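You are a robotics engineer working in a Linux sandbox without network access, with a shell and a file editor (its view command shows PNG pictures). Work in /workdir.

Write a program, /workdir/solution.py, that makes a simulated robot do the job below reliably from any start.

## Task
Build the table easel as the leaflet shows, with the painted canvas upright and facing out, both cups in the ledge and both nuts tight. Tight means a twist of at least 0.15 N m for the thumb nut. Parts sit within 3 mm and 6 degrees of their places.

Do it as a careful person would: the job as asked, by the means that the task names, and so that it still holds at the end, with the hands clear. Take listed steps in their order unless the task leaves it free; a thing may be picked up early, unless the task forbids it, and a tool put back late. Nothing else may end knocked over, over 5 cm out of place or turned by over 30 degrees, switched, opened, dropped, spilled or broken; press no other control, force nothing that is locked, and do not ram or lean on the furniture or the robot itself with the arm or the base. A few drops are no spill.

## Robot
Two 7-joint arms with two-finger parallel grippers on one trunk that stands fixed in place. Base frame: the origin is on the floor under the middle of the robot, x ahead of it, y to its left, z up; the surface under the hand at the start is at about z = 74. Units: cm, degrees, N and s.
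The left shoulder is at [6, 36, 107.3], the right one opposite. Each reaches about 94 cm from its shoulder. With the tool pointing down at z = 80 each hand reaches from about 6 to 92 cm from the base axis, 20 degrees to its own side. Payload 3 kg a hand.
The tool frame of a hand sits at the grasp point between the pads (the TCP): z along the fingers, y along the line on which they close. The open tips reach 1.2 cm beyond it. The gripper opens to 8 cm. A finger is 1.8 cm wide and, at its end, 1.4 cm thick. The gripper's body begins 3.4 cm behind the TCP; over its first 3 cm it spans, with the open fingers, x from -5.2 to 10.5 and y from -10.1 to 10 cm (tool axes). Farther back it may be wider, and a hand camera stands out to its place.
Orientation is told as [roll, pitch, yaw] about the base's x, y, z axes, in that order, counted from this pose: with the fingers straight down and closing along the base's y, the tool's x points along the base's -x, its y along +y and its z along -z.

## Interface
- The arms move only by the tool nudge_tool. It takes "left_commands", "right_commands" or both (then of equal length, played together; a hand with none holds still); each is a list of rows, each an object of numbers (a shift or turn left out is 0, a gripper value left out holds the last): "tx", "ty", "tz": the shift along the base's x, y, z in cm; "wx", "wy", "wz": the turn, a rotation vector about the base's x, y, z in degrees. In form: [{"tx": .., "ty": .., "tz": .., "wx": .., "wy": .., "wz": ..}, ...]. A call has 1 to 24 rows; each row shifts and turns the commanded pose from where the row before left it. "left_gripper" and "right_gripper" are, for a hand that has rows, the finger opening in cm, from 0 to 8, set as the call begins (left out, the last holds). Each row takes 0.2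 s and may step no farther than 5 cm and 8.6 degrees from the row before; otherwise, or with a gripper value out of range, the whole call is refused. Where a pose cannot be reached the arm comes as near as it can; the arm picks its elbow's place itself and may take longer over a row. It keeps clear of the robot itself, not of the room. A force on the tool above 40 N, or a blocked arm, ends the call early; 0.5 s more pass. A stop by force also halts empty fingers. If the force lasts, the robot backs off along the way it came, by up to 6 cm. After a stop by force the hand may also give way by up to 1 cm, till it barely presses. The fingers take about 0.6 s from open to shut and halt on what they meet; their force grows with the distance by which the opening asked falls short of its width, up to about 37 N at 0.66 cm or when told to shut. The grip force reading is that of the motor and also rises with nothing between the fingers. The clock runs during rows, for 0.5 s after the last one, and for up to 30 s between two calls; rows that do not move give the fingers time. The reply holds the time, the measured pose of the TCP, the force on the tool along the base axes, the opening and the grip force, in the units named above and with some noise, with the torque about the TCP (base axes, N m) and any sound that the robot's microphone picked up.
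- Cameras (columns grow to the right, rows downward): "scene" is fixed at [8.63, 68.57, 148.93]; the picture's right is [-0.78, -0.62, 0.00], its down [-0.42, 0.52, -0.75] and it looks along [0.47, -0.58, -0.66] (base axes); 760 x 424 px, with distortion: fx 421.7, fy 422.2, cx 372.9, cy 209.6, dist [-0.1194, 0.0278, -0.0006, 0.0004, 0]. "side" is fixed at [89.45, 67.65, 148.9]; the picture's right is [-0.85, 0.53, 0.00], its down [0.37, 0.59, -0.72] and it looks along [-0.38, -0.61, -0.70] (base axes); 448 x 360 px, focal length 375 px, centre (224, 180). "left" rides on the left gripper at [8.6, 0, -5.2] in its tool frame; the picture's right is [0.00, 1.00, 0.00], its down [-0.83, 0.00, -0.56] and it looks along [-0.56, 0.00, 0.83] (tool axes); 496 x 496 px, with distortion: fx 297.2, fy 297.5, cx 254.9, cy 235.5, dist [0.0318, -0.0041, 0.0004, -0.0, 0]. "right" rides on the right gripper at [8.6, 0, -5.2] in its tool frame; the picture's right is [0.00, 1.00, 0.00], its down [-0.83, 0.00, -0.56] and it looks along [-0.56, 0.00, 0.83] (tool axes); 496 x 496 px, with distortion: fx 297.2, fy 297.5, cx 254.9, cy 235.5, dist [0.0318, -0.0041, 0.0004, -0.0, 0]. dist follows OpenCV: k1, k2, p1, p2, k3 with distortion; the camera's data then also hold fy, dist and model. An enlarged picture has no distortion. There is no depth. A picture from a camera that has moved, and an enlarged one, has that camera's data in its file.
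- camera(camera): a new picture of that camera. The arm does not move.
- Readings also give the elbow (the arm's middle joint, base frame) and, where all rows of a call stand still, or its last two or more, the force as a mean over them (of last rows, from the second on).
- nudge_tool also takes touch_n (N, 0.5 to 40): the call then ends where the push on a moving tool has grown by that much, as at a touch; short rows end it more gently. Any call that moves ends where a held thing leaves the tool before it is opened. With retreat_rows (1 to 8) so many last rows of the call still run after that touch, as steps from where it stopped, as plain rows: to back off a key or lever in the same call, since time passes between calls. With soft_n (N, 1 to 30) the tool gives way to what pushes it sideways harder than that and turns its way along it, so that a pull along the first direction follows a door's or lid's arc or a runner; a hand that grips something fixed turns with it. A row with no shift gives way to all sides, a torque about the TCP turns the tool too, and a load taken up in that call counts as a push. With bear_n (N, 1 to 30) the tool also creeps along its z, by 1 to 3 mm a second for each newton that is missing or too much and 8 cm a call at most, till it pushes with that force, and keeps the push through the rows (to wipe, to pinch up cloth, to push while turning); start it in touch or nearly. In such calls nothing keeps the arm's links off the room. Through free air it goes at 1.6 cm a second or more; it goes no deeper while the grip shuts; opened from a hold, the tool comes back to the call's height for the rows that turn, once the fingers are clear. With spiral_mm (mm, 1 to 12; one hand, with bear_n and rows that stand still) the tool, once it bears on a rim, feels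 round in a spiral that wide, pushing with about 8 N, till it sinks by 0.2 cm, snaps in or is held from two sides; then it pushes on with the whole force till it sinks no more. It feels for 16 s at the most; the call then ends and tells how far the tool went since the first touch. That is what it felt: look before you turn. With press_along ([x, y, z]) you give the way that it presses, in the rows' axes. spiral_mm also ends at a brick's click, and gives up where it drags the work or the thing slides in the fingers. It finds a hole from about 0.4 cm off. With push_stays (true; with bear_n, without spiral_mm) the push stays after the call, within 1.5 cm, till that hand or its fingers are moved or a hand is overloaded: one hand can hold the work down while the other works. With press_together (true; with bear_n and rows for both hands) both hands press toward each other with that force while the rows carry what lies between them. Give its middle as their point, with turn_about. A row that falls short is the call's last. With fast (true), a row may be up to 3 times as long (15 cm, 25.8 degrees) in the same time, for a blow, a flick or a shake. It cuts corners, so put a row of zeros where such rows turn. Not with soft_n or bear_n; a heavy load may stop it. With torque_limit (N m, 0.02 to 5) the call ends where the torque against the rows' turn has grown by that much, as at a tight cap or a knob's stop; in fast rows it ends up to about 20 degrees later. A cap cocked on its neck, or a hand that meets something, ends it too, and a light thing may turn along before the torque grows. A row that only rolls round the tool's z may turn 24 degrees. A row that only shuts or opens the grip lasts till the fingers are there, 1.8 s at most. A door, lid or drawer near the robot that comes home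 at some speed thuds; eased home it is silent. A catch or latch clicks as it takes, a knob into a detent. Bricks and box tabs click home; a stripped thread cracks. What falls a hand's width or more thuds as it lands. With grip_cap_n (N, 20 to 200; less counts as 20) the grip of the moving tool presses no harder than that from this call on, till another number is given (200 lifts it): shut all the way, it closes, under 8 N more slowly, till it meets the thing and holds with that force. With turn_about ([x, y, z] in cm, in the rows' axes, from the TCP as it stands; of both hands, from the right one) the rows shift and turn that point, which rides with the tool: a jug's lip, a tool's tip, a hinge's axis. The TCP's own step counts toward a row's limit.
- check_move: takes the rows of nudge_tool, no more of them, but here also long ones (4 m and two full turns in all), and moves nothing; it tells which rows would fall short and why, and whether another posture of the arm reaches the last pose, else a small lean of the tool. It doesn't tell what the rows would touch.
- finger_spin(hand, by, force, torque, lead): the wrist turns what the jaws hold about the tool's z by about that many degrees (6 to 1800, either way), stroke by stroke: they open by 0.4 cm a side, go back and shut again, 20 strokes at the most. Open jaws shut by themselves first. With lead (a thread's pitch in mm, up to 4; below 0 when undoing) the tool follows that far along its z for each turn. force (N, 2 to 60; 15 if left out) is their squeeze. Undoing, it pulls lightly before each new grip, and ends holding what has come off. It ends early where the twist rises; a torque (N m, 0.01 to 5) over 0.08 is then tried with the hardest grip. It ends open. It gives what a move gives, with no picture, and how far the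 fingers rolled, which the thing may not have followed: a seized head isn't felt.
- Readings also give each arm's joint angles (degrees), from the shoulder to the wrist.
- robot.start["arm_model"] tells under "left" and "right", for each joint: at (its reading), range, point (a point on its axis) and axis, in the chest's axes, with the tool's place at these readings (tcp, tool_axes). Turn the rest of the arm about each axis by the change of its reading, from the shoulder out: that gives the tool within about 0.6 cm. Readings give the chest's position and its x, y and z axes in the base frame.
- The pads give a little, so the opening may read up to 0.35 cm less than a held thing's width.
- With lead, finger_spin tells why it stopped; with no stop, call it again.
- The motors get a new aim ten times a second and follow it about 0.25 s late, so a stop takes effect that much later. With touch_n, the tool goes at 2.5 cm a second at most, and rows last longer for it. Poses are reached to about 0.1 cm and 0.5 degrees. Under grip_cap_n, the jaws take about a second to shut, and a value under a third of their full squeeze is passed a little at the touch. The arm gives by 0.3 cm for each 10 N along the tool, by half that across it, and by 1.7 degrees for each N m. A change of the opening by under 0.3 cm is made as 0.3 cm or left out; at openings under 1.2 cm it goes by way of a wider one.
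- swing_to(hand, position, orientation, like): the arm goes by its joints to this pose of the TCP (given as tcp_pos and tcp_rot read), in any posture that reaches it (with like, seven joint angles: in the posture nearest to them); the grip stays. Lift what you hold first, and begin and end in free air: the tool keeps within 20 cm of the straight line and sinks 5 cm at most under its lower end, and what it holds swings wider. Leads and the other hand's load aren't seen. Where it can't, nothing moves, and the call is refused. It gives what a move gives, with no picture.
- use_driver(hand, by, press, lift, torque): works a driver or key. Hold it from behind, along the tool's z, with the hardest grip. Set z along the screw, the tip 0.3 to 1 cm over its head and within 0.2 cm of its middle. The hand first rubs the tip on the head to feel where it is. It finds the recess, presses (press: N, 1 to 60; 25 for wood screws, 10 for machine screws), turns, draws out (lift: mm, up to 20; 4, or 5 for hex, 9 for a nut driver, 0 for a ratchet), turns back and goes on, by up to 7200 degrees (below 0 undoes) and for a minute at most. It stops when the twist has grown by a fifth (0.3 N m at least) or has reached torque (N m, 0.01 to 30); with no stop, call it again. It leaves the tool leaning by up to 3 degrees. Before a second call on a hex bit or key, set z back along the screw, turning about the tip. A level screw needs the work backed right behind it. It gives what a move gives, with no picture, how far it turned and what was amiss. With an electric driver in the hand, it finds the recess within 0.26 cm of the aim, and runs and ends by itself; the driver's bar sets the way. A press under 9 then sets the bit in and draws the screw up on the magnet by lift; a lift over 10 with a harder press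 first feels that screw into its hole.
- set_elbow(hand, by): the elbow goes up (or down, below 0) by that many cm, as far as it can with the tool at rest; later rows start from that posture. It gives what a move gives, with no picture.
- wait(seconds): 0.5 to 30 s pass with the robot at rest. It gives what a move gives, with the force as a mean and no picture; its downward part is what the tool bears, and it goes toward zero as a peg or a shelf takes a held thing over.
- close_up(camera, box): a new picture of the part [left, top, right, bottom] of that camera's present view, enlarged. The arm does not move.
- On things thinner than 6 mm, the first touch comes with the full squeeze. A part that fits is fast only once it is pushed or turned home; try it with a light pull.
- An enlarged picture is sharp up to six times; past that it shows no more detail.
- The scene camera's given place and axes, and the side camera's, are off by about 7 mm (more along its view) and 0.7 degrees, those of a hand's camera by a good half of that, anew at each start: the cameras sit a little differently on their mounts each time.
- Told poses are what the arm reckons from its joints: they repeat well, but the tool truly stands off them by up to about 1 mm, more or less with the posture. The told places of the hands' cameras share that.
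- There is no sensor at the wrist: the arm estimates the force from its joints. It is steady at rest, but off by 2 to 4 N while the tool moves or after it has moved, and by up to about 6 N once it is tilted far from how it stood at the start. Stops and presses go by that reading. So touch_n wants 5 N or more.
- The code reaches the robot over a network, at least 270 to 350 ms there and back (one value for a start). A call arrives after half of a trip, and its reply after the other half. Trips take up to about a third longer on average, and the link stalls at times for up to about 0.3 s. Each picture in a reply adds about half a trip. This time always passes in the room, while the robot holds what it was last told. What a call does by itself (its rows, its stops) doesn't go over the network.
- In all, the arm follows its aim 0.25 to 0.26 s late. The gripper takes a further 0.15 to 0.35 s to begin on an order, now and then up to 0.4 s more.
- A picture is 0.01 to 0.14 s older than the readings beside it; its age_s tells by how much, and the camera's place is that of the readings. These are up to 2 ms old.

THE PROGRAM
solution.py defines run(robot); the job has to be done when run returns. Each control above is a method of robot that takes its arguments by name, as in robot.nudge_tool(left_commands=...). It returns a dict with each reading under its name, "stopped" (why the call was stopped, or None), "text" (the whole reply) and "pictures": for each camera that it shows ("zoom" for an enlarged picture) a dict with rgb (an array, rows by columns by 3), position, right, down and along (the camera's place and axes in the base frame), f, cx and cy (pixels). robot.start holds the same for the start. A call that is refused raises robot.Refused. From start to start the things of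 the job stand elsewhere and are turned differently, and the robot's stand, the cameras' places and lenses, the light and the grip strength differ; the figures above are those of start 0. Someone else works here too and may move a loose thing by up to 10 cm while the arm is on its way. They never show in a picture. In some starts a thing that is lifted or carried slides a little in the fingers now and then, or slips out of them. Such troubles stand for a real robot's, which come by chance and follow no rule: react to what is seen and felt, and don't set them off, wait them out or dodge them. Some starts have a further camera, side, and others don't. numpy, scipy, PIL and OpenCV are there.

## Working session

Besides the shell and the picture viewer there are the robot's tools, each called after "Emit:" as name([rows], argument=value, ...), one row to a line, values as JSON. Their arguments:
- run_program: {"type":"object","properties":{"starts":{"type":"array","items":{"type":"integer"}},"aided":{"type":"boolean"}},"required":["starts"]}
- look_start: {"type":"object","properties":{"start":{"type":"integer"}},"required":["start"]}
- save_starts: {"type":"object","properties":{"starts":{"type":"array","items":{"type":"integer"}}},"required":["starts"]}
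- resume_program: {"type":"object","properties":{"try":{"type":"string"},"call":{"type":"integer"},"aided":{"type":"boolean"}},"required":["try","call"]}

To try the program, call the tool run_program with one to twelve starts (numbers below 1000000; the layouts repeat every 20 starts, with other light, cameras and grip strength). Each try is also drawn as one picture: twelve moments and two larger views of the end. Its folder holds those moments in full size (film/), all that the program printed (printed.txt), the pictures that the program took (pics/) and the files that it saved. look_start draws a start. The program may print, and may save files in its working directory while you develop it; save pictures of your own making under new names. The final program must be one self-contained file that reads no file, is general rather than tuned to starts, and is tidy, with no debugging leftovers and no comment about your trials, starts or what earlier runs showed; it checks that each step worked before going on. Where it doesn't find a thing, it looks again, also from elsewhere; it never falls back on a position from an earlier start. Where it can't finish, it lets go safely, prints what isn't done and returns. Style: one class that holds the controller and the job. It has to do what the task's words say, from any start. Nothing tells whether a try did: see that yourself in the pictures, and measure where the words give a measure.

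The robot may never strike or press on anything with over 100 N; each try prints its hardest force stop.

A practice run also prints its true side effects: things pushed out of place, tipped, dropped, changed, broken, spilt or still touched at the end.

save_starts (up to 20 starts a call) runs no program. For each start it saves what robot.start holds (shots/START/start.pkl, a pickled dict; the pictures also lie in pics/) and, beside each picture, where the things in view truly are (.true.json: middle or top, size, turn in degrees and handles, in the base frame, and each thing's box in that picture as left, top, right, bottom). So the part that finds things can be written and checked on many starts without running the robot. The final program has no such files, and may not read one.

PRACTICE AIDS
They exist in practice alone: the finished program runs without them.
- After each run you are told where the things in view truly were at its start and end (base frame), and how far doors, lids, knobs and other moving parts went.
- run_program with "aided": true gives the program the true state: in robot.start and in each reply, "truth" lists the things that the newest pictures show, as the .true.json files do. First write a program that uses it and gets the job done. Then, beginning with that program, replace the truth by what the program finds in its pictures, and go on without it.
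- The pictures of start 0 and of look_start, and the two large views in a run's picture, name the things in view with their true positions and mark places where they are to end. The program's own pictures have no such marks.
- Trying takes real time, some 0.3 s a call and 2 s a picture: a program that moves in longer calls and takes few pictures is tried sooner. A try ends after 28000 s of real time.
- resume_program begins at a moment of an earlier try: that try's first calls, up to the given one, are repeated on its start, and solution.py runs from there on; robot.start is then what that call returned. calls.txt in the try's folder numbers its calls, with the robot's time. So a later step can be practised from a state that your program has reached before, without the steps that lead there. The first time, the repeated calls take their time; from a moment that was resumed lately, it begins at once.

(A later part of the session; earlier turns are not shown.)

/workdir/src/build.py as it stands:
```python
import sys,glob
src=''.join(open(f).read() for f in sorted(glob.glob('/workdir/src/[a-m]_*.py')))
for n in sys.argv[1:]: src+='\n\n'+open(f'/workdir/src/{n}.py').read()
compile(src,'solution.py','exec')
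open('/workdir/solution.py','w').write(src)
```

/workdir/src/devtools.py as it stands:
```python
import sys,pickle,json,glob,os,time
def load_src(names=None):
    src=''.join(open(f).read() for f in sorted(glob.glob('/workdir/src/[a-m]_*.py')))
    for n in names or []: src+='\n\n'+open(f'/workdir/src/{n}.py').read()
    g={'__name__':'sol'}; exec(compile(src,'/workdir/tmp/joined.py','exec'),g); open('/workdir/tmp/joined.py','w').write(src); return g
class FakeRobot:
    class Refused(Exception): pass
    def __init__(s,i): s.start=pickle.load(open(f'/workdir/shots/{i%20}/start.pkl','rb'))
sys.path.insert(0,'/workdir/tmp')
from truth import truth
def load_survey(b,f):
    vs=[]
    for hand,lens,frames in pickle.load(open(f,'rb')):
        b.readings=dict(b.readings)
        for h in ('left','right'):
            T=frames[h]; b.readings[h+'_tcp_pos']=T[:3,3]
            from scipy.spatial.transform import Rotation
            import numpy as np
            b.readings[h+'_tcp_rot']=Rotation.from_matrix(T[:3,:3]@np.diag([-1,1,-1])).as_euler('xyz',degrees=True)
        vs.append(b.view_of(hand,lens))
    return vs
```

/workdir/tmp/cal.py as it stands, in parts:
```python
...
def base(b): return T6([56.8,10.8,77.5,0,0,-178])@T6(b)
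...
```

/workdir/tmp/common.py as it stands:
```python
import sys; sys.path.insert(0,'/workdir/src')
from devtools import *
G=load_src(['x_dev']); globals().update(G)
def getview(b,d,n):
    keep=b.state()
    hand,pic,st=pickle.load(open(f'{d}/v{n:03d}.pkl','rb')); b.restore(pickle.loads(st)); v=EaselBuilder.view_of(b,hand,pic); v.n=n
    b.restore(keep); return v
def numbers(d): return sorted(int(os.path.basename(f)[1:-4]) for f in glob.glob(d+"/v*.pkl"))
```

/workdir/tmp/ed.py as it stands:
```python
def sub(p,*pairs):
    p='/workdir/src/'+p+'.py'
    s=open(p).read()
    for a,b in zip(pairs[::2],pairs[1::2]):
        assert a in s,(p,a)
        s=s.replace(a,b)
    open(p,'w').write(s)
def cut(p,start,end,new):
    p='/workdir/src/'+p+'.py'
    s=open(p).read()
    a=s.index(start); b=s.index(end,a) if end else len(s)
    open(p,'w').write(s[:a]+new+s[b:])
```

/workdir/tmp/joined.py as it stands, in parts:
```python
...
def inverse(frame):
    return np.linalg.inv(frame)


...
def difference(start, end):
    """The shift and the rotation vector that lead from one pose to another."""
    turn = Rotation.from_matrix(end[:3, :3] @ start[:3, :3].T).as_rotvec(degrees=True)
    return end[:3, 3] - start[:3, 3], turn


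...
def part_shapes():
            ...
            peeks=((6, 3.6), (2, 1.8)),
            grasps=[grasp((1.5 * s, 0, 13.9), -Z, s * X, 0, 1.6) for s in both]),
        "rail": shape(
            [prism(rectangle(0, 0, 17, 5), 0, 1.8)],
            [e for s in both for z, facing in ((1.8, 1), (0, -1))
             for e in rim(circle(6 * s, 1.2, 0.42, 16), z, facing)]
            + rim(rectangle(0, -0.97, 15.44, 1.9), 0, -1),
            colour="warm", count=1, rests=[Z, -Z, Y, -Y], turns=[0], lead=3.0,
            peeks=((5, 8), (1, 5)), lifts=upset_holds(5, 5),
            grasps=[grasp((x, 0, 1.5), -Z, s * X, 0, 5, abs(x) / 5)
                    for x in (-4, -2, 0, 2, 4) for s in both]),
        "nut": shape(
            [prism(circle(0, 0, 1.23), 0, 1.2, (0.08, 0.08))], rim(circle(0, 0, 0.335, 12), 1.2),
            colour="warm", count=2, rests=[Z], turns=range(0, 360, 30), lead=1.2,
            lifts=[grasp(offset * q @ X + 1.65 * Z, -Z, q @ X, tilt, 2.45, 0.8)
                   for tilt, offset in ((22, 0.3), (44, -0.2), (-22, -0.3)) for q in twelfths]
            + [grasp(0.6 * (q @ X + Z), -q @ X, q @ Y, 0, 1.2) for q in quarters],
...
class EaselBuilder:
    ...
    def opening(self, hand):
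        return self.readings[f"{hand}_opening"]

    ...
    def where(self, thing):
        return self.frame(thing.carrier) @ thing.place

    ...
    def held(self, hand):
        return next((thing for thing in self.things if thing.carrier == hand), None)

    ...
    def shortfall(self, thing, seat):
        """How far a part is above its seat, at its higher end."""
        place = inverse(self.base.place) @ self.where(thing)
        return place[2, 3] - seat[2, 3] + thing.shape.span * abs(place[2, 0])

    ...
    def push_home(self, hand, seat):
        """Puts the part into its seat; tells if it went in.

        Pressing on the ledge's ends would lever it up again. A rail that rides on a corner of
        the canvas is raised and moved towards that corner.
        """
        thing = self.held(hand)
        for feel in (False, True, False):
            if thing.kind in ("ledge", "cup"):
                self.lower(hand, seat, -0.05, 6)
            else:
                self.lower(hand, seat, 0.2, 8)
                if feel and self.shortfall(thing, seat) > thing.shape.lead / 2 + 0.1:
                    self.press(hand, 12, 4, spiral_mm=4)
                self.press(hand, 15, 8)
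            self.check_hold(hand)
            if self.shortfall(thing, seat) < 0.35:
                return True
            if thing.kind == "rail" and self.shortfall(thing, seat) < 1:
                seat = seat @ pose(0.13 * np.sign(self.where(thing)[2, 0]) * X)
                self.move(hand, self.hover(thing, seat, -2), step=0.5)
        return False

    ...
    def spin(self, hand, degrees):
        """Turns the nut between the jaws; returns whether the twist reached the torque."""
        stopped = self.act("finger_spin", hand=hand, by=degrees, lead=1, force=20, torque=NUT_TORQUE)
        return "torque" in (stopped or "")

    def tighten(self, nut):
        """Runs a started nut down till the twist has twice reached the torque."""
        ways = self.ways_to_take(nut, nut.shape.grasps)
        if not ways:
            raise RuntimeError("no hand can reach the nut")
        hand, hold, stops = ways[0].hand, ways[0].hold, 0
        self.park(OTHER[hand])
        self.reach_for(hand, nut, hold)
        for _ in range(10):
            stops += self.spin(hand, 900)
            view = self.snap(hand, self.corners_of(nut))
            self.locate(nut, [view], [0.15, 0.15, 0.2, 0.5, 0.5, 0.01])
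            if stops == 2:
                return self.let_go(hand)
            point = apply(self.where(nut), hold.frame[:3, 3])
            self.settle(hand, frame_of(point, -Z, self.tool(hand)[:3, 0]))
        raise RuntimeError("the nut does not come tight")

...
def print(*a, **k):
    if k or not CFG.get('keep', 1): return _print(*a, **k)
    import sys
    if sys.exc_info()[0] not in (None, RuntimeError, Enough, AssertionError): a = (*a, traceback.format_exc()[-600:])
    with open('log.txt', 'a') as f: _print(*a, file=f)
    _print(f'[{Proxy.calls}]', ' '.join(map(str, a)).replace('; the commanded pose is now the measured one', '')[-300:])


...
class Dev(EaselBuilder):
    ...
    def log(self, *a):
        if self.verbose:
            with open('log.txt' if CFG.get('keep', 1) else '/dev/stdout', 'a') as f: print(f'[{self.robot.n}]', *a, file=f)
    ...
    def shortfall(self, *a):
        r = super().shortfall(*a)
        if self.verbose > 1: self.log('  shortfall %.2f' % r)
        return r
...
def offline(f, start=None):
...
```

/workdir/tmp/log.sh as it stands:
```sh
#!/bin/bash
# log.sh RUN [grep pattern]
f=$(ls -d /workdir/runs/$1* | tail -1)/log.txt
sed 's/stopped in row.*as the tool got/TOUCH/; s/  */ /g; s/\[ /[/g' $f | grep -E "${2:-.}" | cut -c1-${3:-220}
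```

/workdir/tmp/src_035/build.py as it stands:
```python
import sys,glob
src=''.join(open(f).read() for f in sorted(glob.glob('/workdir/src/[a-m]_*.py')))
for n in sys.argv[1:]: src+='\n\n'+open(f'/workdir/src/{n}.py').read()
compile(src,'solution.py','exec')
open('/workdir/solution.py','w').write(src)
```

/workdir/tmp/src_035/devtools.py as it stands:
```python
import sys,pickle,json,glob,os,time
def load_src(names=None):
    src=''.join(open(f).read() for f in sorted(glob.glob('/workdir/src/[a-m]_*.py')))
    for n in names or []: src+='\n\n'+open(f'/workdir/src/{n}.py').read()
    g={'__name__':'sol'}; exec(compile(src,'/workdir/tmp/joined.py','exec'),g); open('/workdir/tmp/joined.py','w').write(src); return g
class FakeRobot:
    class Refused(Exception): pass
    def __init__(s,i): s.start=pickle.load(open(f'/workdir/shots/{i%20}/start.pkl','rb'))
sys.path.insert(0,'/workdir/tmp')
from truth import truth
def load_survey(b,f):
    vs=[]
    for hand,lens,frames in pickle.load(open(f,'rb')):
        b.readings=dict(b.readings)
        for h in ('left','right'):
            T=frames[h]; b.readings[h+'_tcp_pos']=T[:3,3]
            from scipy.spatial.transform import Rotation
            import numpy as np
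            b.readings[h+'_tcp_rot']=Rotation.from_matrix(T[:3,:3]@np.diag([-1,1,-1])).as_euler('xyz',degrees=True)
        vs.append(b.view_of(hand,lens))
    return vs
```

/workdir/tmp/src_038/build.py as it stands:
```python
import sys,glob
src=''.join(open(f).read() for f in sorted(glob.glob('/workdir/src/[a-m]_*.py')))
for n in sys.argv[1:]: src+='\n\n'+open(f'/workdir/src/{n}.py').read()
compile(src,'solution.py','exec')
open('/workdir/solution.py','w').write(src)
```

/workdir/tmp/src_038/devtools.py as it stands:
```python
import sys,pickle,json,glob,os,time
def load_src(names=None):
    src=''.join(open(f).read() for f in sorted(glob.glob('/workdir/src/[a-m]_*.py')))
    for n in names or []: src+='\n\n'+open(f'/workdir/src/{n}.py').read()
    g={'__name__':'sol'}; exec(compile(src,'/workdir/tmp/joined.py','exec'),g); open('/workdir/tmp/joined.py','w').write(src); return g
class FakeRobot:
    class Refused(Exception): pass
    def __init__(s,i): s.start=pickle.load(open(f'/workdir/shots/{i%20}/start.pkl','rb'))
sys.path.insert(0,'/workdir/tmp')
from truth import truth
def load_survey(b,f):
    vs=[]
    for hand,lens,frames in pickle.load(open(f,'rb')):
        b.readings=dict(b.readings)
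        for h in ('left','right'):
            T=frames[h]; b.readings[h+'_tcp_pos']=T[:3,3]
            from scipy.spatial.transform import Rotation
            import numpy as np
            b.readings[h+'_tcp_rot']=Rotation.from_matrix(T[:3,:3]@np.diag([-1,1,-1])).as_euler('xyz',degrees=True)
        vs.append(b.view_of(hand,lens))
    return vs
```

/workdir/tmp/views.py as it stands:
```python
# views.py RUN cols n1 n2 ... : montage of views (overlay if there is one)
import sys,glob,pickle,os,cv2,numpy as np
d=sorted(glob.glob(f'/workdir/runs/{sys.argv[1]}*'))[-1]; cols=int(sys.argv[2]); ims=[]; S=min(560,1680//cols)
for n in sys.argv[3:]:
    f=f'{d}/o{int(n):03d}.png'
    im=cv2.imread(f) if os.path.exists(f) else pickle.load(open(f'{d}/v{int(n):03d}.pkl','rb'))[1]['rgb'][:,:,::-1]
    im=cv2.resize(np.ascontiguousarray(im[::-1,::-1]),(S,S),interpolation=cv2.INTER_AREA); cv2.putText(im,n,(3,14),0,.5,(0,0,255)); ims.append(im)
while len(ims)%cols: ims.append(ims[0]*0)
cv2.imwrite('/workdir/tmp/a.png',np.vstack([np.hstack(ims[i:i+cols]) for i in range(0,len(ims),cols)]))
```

View /workdir/tmp/a.png

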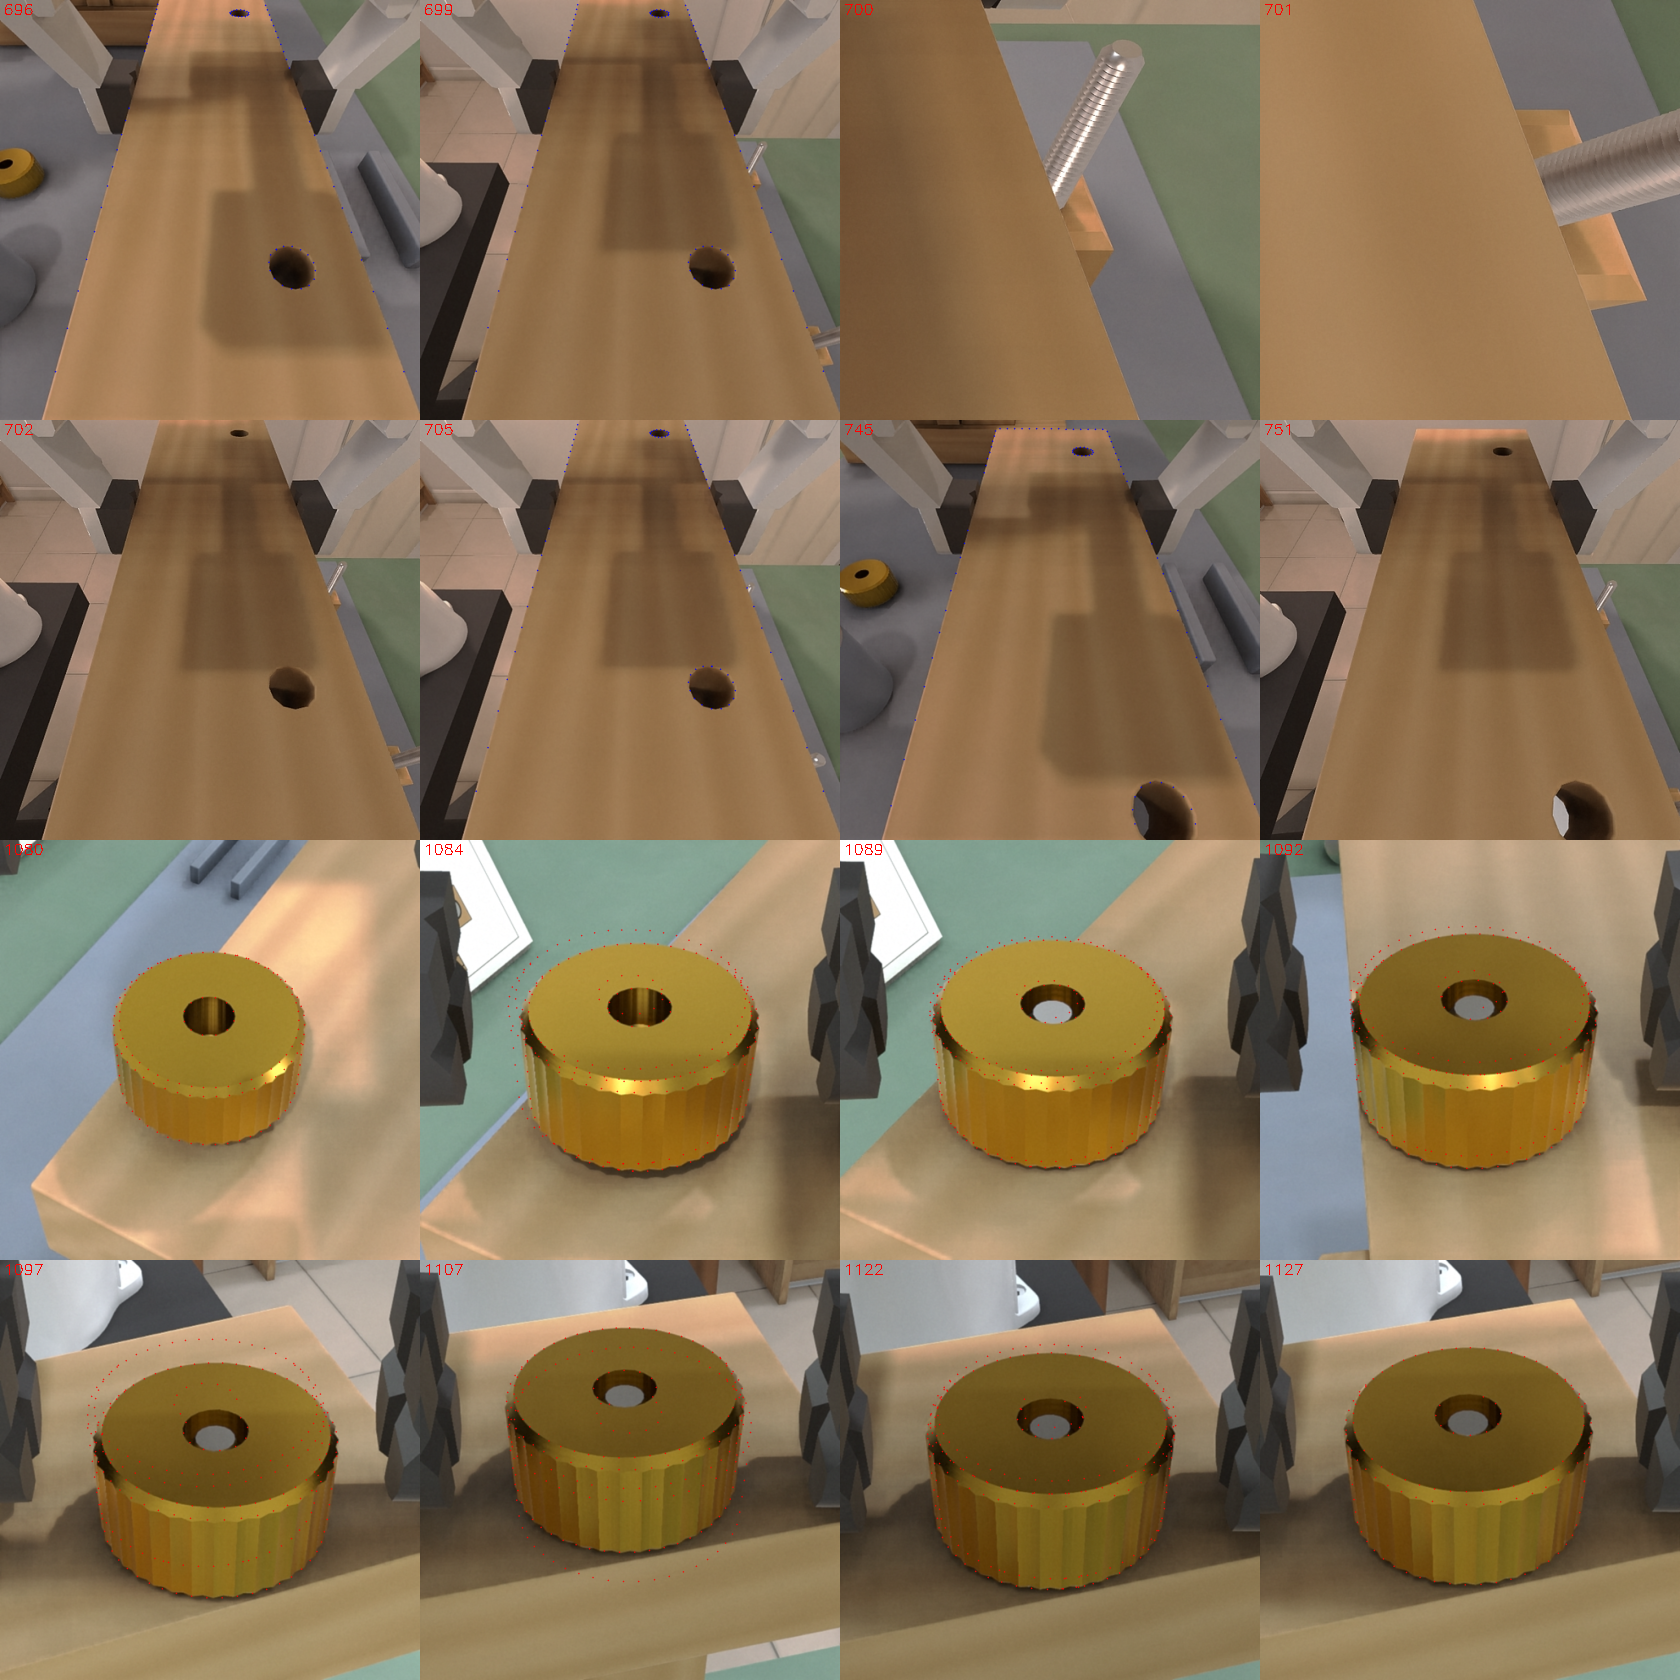

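```bash
cd /workdir; python3 - <<'E'
import glob,re
for d in sorted(glob.glob('runs/03[579]*')):
    stops={int(m[1]) for l in open(d+'/log.txt') if (m:=re.match(r'\[(\d+)\]\s+finger_spin.*torque asked',l))}
    other=[l[:200] for l in open(d+'/log.txt') if 'finger_spin' in l and 'torque asked' not in l]
    L=[l.split() for l in open(d+'/calls.txt')]
    s='';last=0
    for i,l in enumerate(L):
        if 'finger_spin' in l:
            n=int(l[0]); s+=(' | ' if n-last>16 else ' ')+('S' if n in stops else '.')+'%d'%(float(l[1])-float(L[i-1][1])); last=n
    print(d[-3:],s,other[:2])
E
```

```text
140  | .28 .64 .62 S22 S31 | .20 .55 .63 S27 S53 []
142  | .28 .61 .62 S13 S12 | .28 .61 .61 S13 S11 []
148  []
152  | .28 .63 .65 S13 S41 | .28 .63 .62 S13 S13 []
154  | .20 .63 .62 S15 S16 | .19 .61 .62 S22 S12 []
155  | .28 .52 .62 S21 S12 | .29 .63 .62 S12 S12 []
156  | .20 .62 .61 S16 S54 | .20 .53 .62 S12 S12 []
157  | .27 .62 .61 S25 S28 | .19 .53 .62 S21 S12 []
158  | .28 .61 .63 S13 S74 | .28 .53 .62 S21 S12 []
159  | .28 .63 .63 S22 S12 | .30 .64 .64 S17 S41 []
160  | .29 .64 .65 S17 S15 []
161  []
162  []
163  []
164  []
165  []
166  []
167  []
168  []
169  | .28 .63 .62 S13 S12 | .29 .61 .61 S16 S14 []
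170  []
171  []
182  | .27 .61 .61 S12 S28 | .29 .61 .62 S13 S11 []
183  | .26 .51 .59 S16 S12 | .19 .61 .61 S12 S11 []
184  | .28 .62 .63 S13 S11 | .20 .53 .61 S21 S12 []
185  | .19 .53 .61 S13 S12 | .27 .62 .63 S13 S12 []
188  | .28 .62 .61 S16 .59 S23 | .28 .61 .61 S20 S12 []
189  | .29 .65 .66 S13 S13 | .28 .55 .63 S13 S12 []
190  []
191  | .28 .62 .62 S13 S12 | .19 .53 .61 S17 S24 []
192  | .20 .63 .64 S13 S13 | .29 .54 .63 S22 S13 []
193  | .20 .53 .61 S79 S29 | .27 .62 .63 S13 .70 .66 .66 .66 .70 .60 .70 | .64 .64 S27 .68 S74 []
194  []
195  | .27 .52 .60 S15 S12 | .28 .52 .60 S21 S11 []
```

```bash
cd /workdir; export OMP_NUM_THREADS=1; bash tmp/log.sh 039_start182 . 200 | sed -n '/^\[691\]/,/^\[794\]/p' | head -30; python3 tmp/views.py 039_start182 4 702 712 715 725 727 729 731 762; python3 - <<'E'
import sys; sys.path.insert(0,'tmp')
from common import *
d='runs/039_start182'
for n in (712,715,717,719,721,723,725,727,729,731,735,746,748,756,758,760,762):
    b=offline(f'{d}/v{n:03d}.pkl'); th=b.held('left')
    p=inverse(b.base.place)@b.where(th)
    print(n,p[:3,3],difference(np.eye(4),p)[1],b.readings['left_wrist_force'],b.opening('left'))
E
```

```text
[691] take ledge left at [72.7 44.9 76.5] z [-0.39 0.17 -0.9 ] x [0.84 -0.34 -0.43]
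[702] fit ledge@left v702 sup [0.08] n=3 d [-0.04 -0. -0.03] [0. -0.2 0. ] sd [0.09 0.03 0.05]
[706] fit ledge@left v706 sup [0.48] n=13 d [0.18 0.01 0.29] [0. 1.6 -0.1] sd [0.02 0.01 0.04]
[726] nudge_tool left {'touch_n': 6} -> TOUCH F [1.2, 1.4, 1.3] at [57.56 30.67 83.22] op 5.59
[762] fit ledge@left v762 sup [0.43] n=11 d [-0.24 0. -0.35] [-0. -1.8 0. ] sd [0.02 0.01 0.04]
[766] fit ledge@left v766 sup [0.49] n=13 d [0.22 0. 0.3 ] [-0. 1.7 0. ] sd [0.02 0.01 0.04]
[793] fit ledge@left v793 sup [0.42] n=11 d [-0.22 0. -0.33] [-0. -1.6 0. ] sd [0.02 0.01 0.05]
Trouble: the ledge did not go in.
[794] free_hands
712 [-0.09 -1.12 25.64] [-0.3  -0.09 -0.13] [1.5, 1.4, 0.9] 5.59
715 [-0.06 -1.   22.38] [ 0.05 -0.21 -0.08] [0.6, 2.2, -0.9] 5.59
717 [-0.07 -0.95 19.41] [-0.    0.21 -0.12] [0.4, 0.8, 0.0] 5.59
719 [-0.04 -1.03 16.33] [-0.12  0.17  0.3 ] [-0.5, 1.3, 2.4] 5.59
721 [-0.03 -1.07 13.34] [ 0.24  0.13 -0.1 ] [1.0, 1.4, -0.1] 5.59
723 [-0.04 -1.1  10.5 ] [ 0.12 -0.31 -0.21] [0.7, 0.6, -0.7] 5.59
725 [-0.09 -1.1   7.46] [ 0.03 -0.13 -0.09] [2.3, 1.1, 0.1] 5.59
727 [-0.   -1.07  6.66] [ 0.08 -0.22 -0.  ] [1.2, 1.4, 1.3] 5.59
729 [-0.05 -1.09  6.75] [-0.04 -0.65 -0.11] [0.3, 1.9, 4.1] 5.59
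731 [-0.07 -1.04  6.67] [ 0.13 -0.17 -0.12] [-1.2, 0.6, 7.4] 5.59
735 [-3.39 -1.03 30.64] [ 0.05  0.09 -0.  ] [-0.7, 1.5, -2.6] 5.59
746 [ 0.05 -1.05 22.41] [-0.04 -0.04 -0.09] [0.5, -0.8, -1.7] 5.59
748 [-0.03 -1.   19.52] [-0.03  0.08 -0.11] [0.0, 0.7, 0.7] 5.59
756 [ 0.01 -0.96  7.36] [-0.01  0.15  0.38] [1.3, 0.8, 0.6] 5.59
758 [-0.01 -1.07  6.78] [ 0.1  -0.61 -0.13] [0.8, -1.7, 4.6] 5.59
760 [-0.02 -1.02  6.63] [-0.11 -0.03 -0.03] [-1.1, -0.1, 6.7] 5.59
762 [-0.09 -0.96  6.51] [ 0.08 -0.01  0.16] [1.5, 1.5, 8.9] 5.59
```

View /workdir/tmp/a.png

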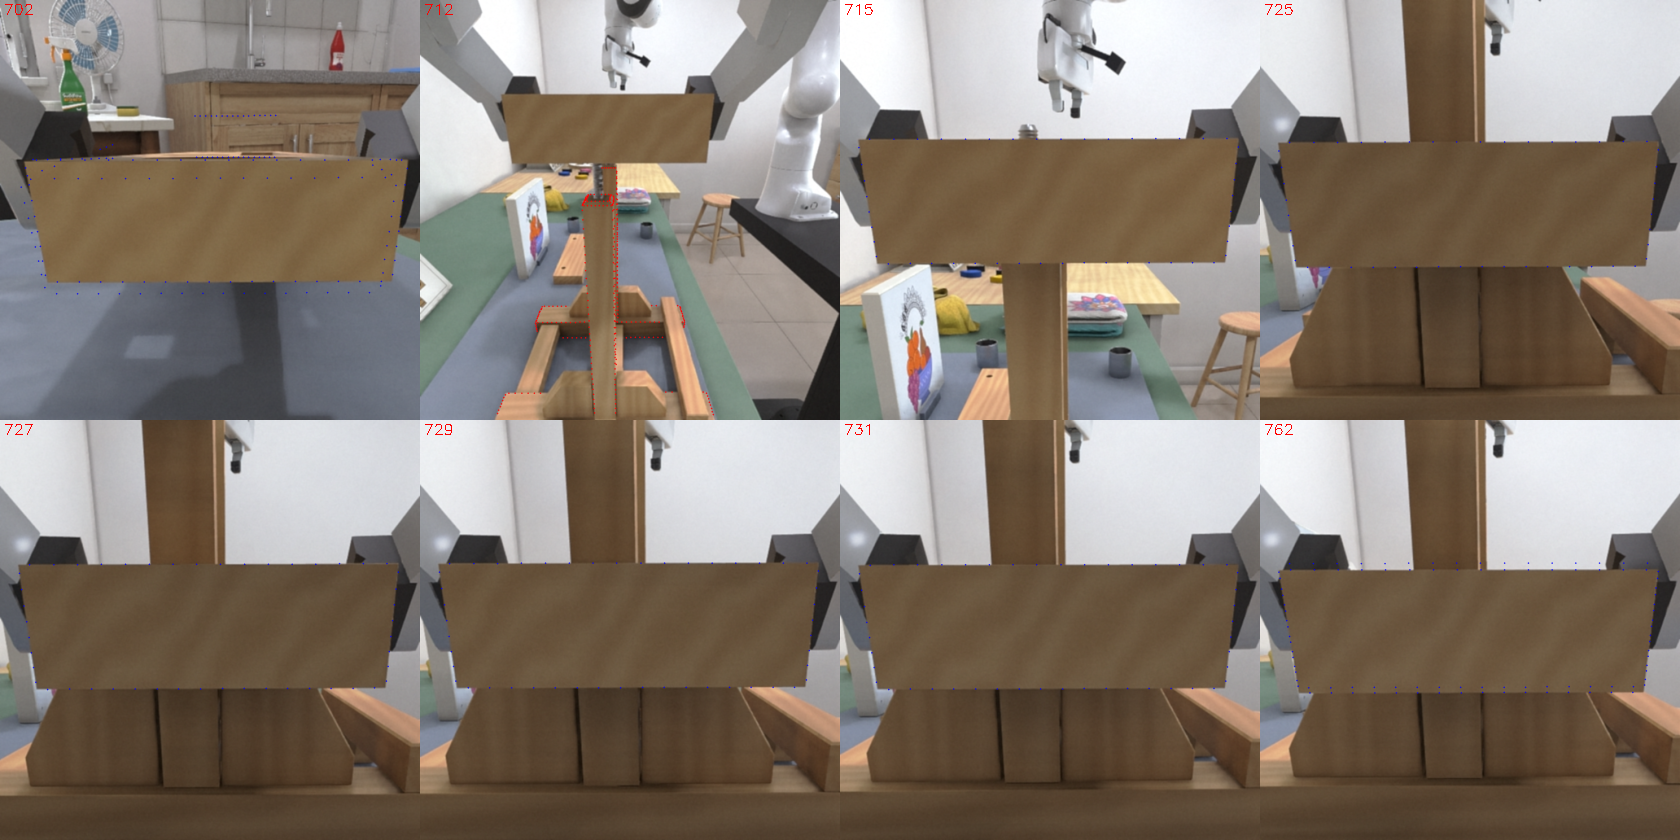

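```bash
cd /workdir/tmp; cat > e.py <<'E'
from ed import *
sub('a_model','peeks=((5, 8), (1, 5))','peeks=((4, 10.5), (1, 6.5))')
sub('f_handle',
'''            if self.shortfall(thing, seat) < 0.35:
                return True''','''            if self.shortfall(thing, seat) < (0.7 if thing.kind == "ledge" else 0.35):
                return True''',
'''        """Runs a started nut down till the twist has twice reached the torque."""''',
'''        """Runs a started nut down till the twist reaches the torque, and tries it once more."""''',
'ways[0].hold, 0\n','ways[0].hold, []\n',
'stops += self.spin(hand, 900)','stops.append(self.spin(hand, 900))',
'if stops == 2:','if sum(stops) == 2 or any(stops[:-2]):')
E
python3 e.py; cd ..; echo '{"verbose":1,"tries":6}' > tmp/dev.json; python3 src/build.py x_dev x_run1; rm -rf runs/034*
```

```text
(no output)
```

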